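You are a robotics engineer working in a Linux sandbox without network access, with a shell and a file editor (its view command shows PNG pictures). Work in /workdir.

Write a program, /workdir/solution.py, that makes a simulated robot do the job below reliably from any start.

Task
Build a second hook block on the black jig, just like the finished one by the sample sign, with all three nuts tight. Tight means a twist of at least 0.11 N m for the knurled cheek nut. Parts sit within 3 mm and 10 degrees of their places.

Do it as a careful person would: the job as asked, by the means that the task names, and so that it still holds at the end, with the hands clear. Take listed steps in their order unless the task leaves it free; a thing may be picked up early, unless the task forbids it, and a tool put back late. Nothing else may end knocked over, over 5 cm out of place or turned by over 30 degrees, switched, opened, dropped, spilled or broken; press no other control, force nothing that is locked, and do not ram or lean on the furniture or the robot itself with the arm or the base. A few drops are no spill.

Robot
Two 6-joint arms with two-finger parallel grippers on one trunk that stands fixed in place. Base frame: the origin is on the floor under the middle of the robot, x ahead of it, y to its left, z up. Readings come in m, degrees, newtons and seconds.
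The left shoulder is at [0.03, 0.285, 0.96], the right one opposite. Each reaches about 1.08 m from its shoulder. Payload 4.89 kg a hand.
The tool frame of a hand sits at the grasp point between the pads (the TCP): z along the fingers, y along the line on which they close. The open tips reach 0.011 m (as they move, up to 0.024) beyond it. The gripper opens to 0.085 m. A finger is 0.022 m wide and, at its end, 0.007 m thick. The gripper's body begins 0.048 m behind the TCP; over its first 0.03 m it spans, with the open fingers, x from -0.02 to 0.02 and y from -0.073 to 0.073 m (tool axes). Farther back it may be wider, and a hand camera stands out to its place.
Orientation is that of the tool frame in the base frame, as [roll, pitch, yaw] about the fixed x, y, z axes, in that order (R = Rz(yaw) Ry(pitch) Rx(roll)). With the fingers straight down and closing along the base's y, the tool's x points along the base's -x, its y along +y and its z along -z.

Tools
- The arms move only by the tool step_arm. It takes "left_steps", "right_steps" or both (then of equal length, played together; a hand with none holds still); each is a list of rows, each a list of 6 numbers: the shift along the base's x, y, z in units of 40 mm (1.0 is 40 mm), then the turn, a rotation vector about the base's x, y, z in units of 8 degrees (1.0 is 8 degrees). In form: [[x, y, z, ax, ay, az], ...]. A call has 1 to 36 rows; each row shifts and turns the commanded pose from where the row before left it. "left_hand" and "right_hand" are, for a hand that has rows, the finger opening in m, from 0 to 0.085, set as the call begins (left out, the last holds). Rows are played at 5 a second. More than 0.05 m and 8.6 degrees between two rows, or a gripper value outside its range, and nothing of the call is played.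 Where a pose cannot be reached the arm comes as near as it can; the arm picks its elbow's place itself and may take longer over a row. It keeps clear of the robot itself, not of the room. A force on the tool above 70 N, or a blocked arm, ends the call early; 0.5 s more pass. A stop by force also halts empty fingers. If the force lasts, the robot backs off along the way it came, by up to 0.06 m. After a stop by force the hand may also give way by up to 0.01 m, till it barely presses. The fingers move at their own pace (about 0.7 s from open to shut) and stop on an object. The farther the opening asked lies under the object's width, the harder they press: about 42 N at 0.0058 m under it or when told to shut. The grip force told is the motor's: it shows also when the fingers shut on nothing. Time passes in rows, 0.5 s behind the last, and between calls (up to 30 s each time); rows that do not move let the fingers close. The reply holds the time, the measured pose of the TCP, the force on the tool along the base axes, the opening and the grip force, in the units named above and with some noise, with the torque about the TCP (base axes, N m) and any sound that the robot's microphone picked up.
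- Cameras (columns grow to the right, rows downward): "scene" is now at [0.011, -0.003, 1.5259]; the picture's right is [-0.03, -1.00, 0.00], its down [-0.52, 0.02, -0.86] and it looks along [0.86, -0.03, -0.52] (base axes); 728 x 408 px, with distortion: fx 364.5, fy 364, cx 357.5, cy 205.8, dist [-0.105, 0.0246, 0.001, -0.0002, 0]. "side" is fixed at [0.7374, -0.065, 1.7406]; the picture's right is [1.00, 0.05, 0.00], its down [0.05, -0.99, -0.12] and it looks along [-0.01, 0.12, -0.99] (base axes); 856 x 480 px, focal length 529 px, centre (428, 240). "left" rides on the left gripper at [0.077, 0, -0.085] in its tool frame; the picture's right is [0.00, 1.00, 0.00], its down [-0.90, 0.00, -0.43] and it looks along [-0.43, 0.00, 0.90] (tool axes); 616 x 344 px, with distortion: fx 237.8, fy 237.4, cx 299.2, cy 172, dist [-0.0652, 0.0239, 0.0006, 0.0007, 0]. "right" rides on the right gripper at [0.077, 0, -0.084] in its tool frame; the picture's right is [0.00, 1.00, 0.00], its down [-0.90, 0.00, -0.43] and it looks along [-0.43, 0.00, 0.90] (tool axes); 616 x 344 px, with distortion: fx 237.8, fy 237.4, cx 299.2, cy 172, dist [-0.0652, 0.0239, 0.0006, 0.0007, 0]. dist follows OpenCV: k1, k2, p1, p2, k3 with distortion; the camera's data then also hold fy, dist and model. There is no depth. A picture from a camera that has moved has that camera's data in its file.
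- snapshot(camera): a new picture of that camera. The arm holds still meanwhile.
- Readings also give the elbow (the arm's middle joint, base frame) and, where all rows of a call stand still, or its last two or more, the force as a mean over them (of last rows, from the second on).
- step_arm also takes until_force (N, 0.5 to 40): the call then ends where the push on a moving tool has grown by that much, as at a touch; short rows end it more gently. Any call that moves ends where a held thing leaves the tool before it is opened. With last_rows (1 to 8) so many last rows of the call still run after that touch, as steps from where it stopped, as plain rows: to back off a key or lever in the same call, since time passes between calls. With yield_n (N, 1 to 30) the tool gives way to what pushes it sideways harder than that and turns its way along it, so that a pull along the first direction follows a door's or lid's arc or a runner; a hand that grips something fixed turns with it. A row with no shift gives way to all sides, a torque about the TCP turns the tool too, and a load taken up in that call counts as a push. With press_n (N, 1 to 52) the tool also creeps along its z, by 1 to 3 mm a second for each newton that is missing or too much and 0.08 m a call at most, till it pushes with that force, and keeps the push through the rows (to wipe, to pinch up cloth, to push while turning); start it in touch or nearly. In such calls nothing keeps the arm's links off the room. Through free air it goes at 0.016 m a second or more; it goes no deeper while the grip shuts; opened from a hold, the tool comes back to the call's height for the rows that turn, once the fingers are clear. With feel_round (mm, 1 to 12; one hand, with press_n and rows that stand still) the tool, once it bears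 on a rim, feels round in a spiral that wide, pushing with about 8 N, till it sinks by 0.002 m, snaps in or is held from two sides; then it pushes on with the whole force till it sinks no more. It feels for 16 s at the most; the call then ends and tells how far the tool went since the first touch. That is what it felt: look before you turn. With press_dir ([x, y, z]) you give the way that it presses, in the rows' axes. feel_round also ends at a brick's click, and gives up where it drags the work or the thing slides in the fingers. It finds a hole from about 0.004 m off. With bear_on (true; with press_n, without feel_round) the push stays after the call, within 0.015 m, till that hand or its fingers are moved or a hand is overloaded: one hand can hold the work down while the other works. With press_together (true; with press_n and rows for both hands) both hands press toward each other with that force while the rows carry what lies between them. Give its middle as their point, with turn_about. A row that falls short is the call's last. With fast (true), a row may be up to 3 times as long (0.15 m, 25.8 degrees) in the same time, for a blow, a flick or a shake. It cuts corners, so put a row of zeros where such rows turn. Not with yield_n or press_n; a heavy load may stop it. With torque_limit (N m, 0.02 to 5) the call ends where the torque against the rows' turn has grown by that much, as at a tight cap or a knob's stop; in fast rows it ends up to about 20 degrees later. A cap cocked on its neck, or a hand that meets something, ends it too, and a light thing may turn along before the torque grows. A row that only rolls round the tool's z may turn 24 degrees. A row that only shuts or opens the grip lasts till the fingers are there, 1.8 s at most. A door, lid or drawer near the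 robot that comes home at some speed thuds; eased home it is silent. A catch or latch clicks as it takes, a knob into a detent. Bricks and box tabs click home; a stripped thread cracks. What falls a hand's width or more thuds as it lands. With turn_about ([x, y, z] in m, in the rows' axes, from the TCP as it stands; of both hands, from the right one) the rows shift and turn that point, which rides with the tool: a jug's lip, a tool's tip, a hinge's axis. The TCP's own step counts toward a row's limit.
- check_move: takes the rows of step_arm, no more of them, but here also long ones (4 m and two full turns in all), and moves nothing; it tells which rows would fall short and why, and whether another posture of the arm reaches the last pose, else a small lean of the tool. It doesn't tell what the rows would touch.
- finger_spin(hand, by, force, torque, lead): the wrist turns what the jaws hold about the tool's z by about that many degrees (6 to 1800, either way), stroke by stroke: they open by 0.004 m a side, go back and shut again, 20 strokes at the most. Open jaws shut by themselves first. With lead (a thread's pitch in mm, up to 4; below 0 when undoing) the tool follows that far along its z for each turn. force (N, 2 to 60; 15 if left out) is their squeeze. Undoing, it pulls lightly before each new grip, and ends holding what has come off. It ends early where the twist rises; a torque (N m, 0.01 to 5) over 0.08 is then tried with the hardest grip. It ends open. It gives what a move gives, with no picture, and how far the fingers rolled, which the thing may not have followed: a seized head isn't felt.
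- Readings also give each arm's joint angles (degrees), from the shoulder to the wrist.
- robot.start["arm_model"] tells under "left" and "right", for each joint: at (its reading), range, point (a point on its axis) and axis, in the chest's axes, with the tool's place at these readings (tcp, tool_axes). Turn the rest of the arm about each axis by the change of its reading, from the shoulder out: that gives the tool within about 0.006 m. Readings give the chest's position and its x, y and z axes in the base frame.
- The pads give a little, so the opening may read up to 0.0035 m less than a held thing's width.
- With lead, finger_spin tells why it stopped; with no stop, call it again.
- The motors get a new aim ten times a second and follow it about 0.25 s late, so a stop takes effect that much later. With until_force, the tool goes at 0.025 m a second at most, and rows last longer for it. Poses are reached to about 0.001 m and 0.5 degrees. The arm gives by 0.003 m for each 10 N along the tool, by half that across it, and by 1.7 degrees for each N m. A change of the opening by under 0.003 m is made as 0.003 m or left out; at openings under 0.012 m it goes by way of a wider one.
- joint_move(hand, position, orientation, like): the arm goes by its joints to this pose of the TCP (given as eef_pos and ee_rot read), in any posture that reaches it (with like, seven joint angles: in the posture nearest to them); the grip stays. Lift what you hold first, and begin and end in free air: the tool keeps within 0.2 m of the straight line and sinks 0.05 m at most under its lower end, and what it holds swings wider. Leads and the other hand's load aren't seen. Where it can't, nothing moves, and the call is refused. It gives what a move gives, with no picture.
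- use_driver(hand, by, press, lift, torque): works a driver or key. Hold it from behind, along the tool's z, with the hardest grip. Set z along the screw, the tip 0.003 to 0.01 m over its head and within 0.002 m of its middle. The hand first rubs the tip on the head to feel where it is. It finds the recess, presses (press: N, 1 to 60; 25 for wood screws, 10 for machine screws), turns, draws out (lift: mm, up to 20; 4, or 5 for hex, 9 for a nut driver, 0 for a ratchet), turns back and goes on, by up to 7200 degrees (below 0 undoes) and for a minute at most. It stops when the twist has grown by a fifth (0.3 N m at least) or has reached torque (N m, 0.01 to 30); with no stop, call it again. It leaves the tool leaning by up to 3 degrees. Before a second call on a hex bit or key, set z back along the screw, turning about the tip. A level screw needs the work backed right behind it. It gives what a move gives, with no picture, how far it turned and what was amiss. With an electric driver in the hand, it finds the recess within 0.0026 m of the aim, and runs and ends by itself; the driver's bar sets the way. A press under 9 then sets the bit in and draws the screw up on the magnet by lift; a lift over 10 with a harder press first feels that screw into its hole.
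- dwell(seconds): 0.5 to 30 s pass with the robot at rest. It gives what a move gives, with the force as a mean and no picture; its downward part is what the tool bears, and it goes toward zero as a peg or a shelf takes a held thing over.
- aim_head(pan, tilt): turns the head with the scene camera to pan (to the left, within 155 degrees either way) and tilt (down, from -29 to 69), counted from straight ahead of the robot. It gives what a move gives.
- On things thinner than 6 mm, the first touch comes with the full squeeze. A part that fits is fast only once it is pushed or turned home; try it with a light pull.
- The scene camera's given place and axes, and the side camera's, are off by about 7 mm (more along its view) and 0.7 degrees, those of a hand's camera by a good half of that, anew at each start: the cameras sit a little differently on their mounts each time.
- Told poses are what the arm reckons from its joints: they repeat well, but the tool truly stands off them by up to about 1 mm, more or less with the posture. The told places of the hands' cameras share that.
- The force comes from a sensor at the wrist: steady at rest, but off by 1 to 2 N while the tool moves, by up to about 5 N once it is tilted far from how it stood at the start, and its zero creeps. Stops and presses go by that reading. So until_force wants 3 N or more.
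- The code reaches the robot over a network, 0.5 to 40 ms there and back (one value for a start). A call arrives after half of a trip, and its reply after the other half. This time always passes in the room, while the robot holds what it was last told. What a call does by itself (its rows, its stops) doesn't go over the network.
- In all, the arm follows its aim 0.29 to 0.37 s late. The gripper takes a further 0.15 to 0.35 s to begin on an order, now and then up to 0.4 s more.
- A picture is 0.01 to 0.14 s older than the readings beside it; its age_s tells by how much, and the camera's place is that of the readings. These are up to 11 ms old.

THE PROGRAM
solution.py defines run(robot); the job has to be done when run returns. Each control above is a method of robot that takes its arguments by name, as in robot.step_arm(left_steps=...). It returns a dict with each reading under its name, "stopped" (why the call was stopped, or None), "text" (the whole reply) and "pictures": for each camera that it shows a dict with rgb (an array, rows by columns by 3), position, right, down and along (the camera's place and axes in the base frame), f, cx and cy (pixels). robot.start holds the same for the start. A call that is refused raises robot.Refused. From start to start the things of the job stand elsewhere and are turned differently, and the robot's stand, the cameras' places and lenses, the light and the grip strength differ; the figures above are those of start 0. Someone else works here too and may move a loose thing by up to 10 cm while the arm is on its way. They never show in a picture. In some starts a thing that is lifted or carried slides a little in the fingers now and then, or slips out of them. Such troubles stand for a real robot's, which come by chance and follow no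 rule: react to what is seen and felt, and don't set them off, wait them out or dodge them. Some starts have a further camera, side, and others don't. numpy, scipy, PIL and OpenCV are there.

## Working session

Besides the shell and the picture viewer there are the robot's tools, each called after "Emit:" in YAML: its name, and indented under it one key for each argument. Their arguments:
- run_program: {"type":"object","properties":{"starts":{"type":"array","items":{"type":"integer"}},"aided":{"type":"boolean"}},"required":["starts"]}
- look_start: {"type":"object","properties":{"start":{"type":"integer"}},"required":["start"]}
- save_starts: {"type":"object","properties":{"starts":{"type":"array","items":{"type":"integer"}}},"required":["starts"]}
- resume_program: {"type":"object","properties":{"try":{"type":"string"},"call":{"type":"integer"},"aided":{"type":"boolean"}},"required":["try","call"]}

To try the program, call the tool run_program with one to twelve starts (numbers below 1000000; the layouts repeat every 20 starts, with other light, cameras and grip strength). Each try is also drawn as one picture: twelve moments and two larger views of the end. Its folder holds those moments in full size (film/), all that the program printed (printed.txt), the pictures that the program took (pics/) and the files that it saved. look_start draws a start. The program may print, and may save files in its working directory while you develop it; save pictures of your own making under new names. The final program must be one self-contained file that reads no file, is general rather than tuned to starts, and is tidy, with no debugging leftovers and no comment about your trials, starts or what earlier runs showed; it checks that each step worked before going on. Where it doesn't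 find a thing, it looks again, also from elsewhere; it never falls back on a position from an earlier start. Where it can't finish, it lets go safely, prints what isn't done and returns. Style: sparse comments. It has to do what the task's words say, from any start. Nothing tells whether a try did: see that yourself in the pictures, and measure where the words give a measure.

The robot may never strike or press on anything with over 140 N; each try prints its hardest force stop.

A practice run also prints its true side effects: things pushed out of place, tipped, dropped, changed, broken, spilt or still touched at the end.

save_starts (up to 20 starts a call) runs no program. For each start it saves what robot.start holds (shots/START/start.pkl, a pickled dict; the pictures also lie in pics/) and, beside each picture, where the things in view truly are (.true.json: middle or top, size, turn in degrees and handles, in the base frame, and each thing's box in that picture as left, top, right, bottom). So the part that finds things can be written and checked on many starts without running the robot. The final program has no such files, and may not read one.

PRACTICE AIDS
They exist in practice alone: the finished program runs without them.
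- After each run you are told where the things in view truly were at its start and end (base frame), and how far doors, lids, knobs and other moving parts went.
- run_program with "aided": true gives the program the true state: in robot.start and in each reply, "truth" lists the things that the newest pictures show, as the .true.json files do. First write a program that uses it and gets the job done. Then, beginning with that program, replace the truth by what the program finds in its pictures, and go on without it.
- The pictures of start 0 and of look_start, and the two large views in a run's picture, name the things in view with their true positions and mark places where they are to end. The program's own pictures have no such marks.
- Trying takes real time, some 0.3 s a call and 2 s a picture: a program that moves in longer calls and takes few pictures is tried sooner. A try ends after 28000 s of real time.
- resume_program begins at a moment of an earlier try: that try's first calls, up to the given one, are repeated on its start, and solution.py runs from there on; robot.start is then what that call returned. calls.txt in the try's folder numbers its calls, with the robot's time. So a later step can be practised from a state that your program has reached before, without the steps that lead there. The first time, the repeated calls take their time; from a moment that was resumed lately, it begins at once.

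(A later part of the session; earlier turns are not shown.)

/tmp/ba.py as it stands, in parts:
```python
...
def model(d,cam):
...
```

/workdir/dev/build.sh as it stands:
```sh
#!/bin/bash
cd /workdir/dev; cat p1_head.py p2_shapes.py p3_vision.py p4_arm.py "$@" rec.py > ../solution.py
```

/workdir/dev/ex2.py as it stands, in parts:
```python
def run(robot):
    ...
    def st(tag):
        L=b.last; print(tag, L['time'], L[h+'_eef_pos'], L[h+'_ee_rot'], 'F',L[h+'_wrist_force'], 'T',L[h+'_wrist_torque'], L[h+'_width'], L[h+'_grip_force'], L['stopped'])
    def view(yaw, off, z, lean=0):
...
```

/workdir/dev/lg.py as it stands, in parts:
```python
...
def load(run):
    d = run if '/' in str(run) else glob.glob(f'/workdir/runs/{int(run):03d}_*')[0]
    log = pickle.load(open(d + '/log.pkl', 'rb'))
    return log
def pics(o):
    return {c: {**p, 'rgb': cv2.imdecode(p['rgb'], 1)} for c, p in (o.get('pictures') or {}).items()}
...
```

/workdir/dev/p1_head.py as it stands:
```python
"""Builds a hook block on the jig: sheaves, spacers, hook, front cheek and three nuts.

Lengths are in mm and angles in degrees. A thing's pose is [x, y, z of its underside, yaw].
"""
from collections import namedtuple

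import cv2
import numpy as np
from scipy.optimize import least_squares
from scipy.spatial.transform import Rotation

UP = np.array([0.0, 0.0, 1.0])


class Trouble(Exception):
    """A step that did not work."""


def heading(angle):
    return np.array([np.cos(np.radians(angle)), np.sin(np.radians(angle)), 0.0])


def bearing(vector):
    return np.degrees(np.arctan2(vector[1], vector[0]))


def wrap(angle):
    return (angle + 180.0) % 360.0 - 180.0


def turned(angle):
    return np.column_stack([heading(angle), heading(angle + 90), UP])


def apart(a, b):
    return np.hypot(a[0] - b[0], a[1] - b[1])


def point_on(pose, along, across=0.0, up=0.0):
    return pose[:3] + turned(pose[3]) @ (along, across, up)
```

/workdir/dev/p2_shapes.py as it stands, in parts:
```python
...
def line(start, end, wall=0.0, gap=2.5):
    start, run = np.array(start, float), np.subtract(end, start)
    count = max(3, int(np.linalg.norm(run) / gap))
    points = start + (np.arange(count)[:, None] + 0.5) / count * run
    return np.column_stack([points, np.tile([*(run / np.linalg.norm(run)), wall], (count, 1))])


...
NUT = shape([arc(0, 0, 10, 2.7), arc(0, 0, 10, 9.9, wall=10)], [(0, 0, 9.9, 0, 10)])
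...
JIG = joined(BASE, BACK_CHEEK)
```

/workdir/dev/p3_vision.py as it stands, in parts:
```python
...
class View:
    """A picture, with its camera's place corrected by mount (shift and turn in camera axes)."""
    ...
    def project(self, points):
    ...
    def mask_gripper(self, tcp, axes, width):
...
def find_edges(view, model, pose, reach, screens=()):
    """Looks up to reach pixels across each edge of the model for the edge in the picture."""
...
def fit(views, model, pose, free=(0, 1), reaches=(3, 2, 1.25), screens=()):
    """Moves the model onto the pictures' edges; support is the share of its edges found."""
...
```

View /workdir/view/m.png

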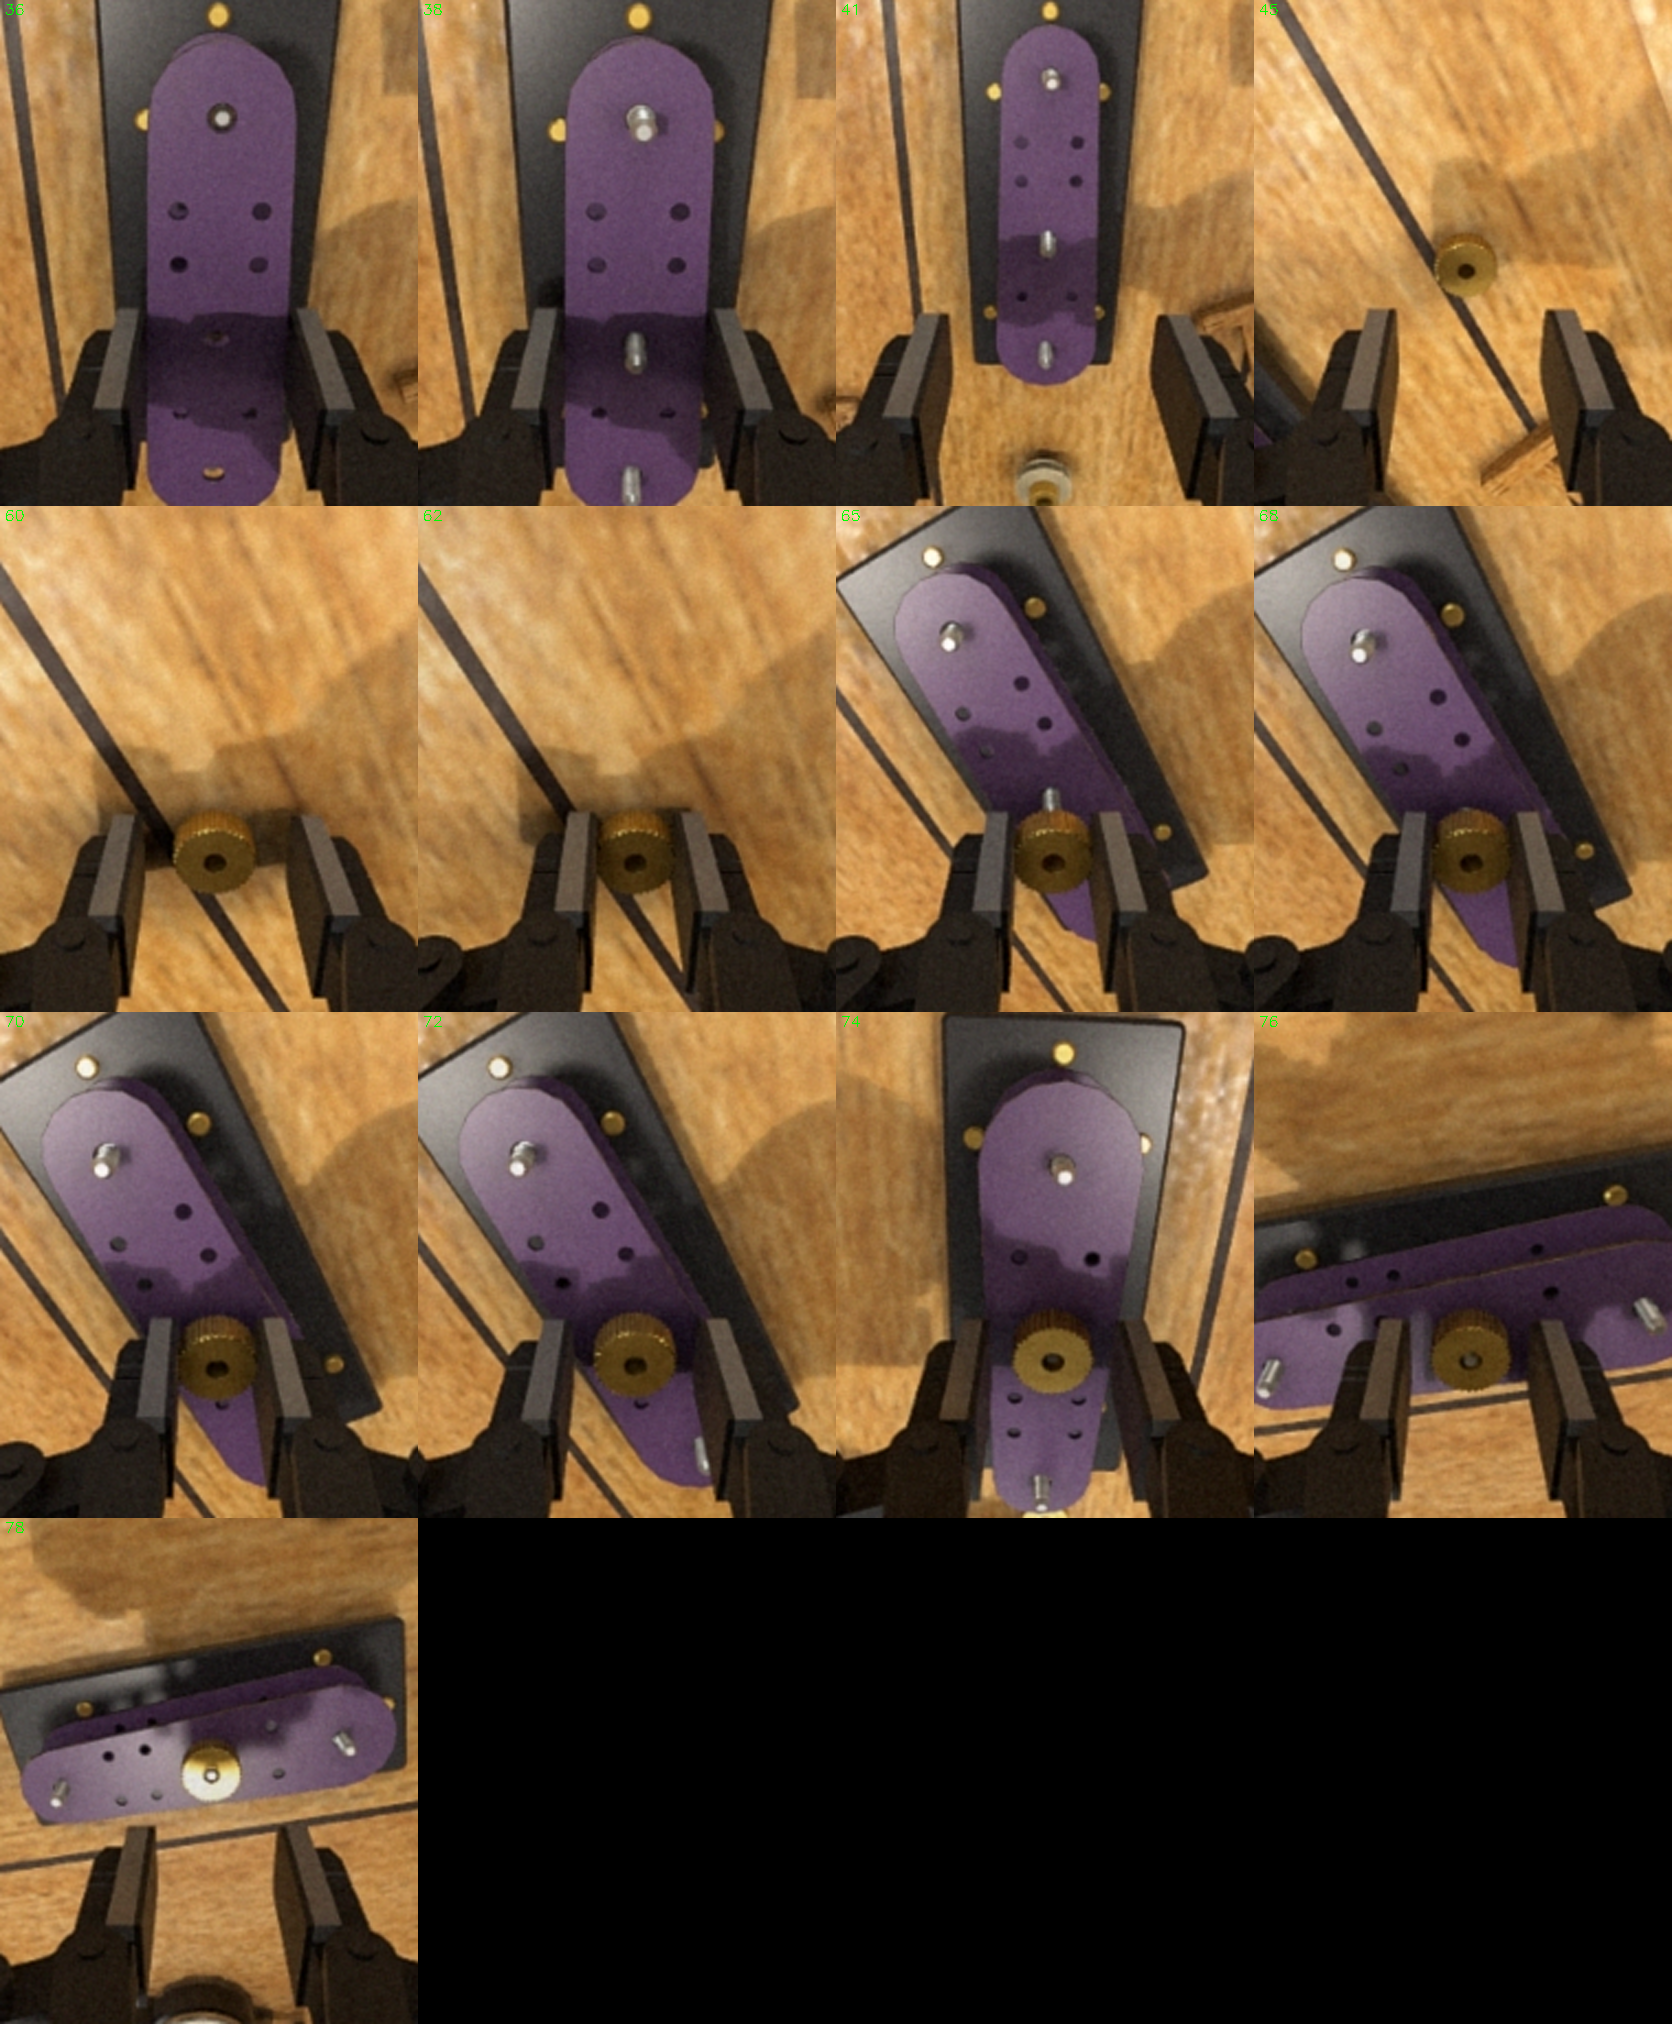

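```bash
cd /workdir; cat > dev/off.py <<'E'
import sys; sys.path.insert(0,'/workdir/dev')
from lg import *
exec(''.join(open('/workdir/dev/'+f).read() for f in ['p1_head.py','p2_shapes.py','p3_vision.py','p4_arm.py']))
np.set_printoptions(precision=2,suppress=True,linewidth=170)
def state(log,i):
    s={}
    for n,k,o in log[:i+1]: s.update(o)
    return s
def view(log,i,mount=np.zeros(6),cam=None):
    P=pics(log[i][2]); c=cam or list(P)[0]; v=View(P[c],np.array(mount,float)); s=state(log,i); v.cam=c
    if c in('left','right'):
        v.tcp=1000*np.array(s[c+'_eef_pos']); v.R=Rotation.from_euler('xyz',s[c+'_ee_rot'],degrees=True).as_matrix(); v.w=1000*s[c+'_width']
        v.mask_gripper(v.tcp,v.R,v.w)
    return v
def overlay(v,model,pose,half=40,sc=7,screens=(),tag='',marks=True):
    pose=np.array(pose,float)
    e=find_edges(v,model,pose,1.25,screens); px=v.project(e[0]@turned(pose[3]).T+pose[:3])
    c=np.round(v.project(pose[:3]+model.lines[:,:3].mean(0)@turned(pose[3]).T)).astype(int) if len(model.lines) else px.mean(0).astype(int)
    hx,hy=half if hasattr(half,'__len__') else (half,half)
    M=np.float32([[sc,0,-sc*(c[0]-hx)],[0,sc,-sc*(c[1]-hy)]])
    im=v.rgb*(0.6+0.4*v.clear[...,None]); im=cv2.warpAffine(im,M,(int(2*hx*sc),int(2*hy*sc)),flags=cv2.INTER_CUBIC)
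    im=np.clip(im,0,255).astype(np.uint8)[:,:,::-1].copy()
    if marks:
      for p,q,s in zip(px,e[1],e[4]):
        a=((p-c+(hx,hy))*sc).round().astype(int); b=((q-c+(hx,hy))*sc).round().astype(int)
        cv2.circle(im,tuple(map(int,a)),1,(0,255,0),-1)
        if s>0.3 and sc>3: cv2.line(im,tuple(map(int,a)),tuple(map(int,b)),(255,255,0),1)
    cv2.putText(im,str(tag),(4,14),0,0.5,(0,255,255),1)
    return im
E
cat > /tmp/a.py <<'E'
import sys; sys.path.insert(0,'/workdir/dev')
from off import *
log=load(5); m=[-5.51,-1.01,-2.65,-.28,.23,-.14]
ims=[]
for i,p in ((45,[645.6,-14.7,760.3,0]),(60,[645.6,-14.7,760.3,0]),(62,[645.6,-14.7,760.3,0]),(65,[753.3,-66.1,823.3,0])):
    v=view(log,i,m); f=fit([v],NUT,p); print(i,f, (f.pose[:3]-v.tcp)@v.R); ims.append(overlay(v,NUT,f.pose,30,7))
a=np.hstack(ims); ims=[]
for i in (7,9):
    v=view(log,i,m); f=fit([v],JIG,[751.85,-67.2,776.2,-135],(0,1,2,3)); print(f); ims.append(overlay(v,JIG,f.pose,(120,105),3.5))
cv2.imwrite('view/m.png',np.vstack([a,np.hstack(ims)]))
E
python3 /tmp/a.py
```

```text
45 Fit(pose=array([645.61, -14.93, 760.3 ,   0.  ]), support=np.float64(0.7187077110012371)) [-0.48  0.32 70.8 ]
60 Fit(pose=array([646.24, -15.  , 760.3 ,   0.  ]), support=np.float64(0.6412508700927975)) [ 0.02 -0.57 25.3 ]
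62 Fit(pose=array([646.2 , -14.15, 760.3 ,   0.  ]), support=np.float64(0.5412557722682163)) [-0.2   0.26 25.3 ]
65 Fit(pose=array([753.9 , -66.24, 823.3 ,   0.  ]), support=np.float64(0.6426206563112032)) [ 0.47  0.26 25.3 ]
Fit(pose=array([ 751.61,  -67.12,  776.  , -135.02]), support=np.float64(0.8394247080139119))
Fit(pose=array([ 751.82,  -67.32,  776.  , -135.06]), support=np.float64(0.8453843883522179))
```

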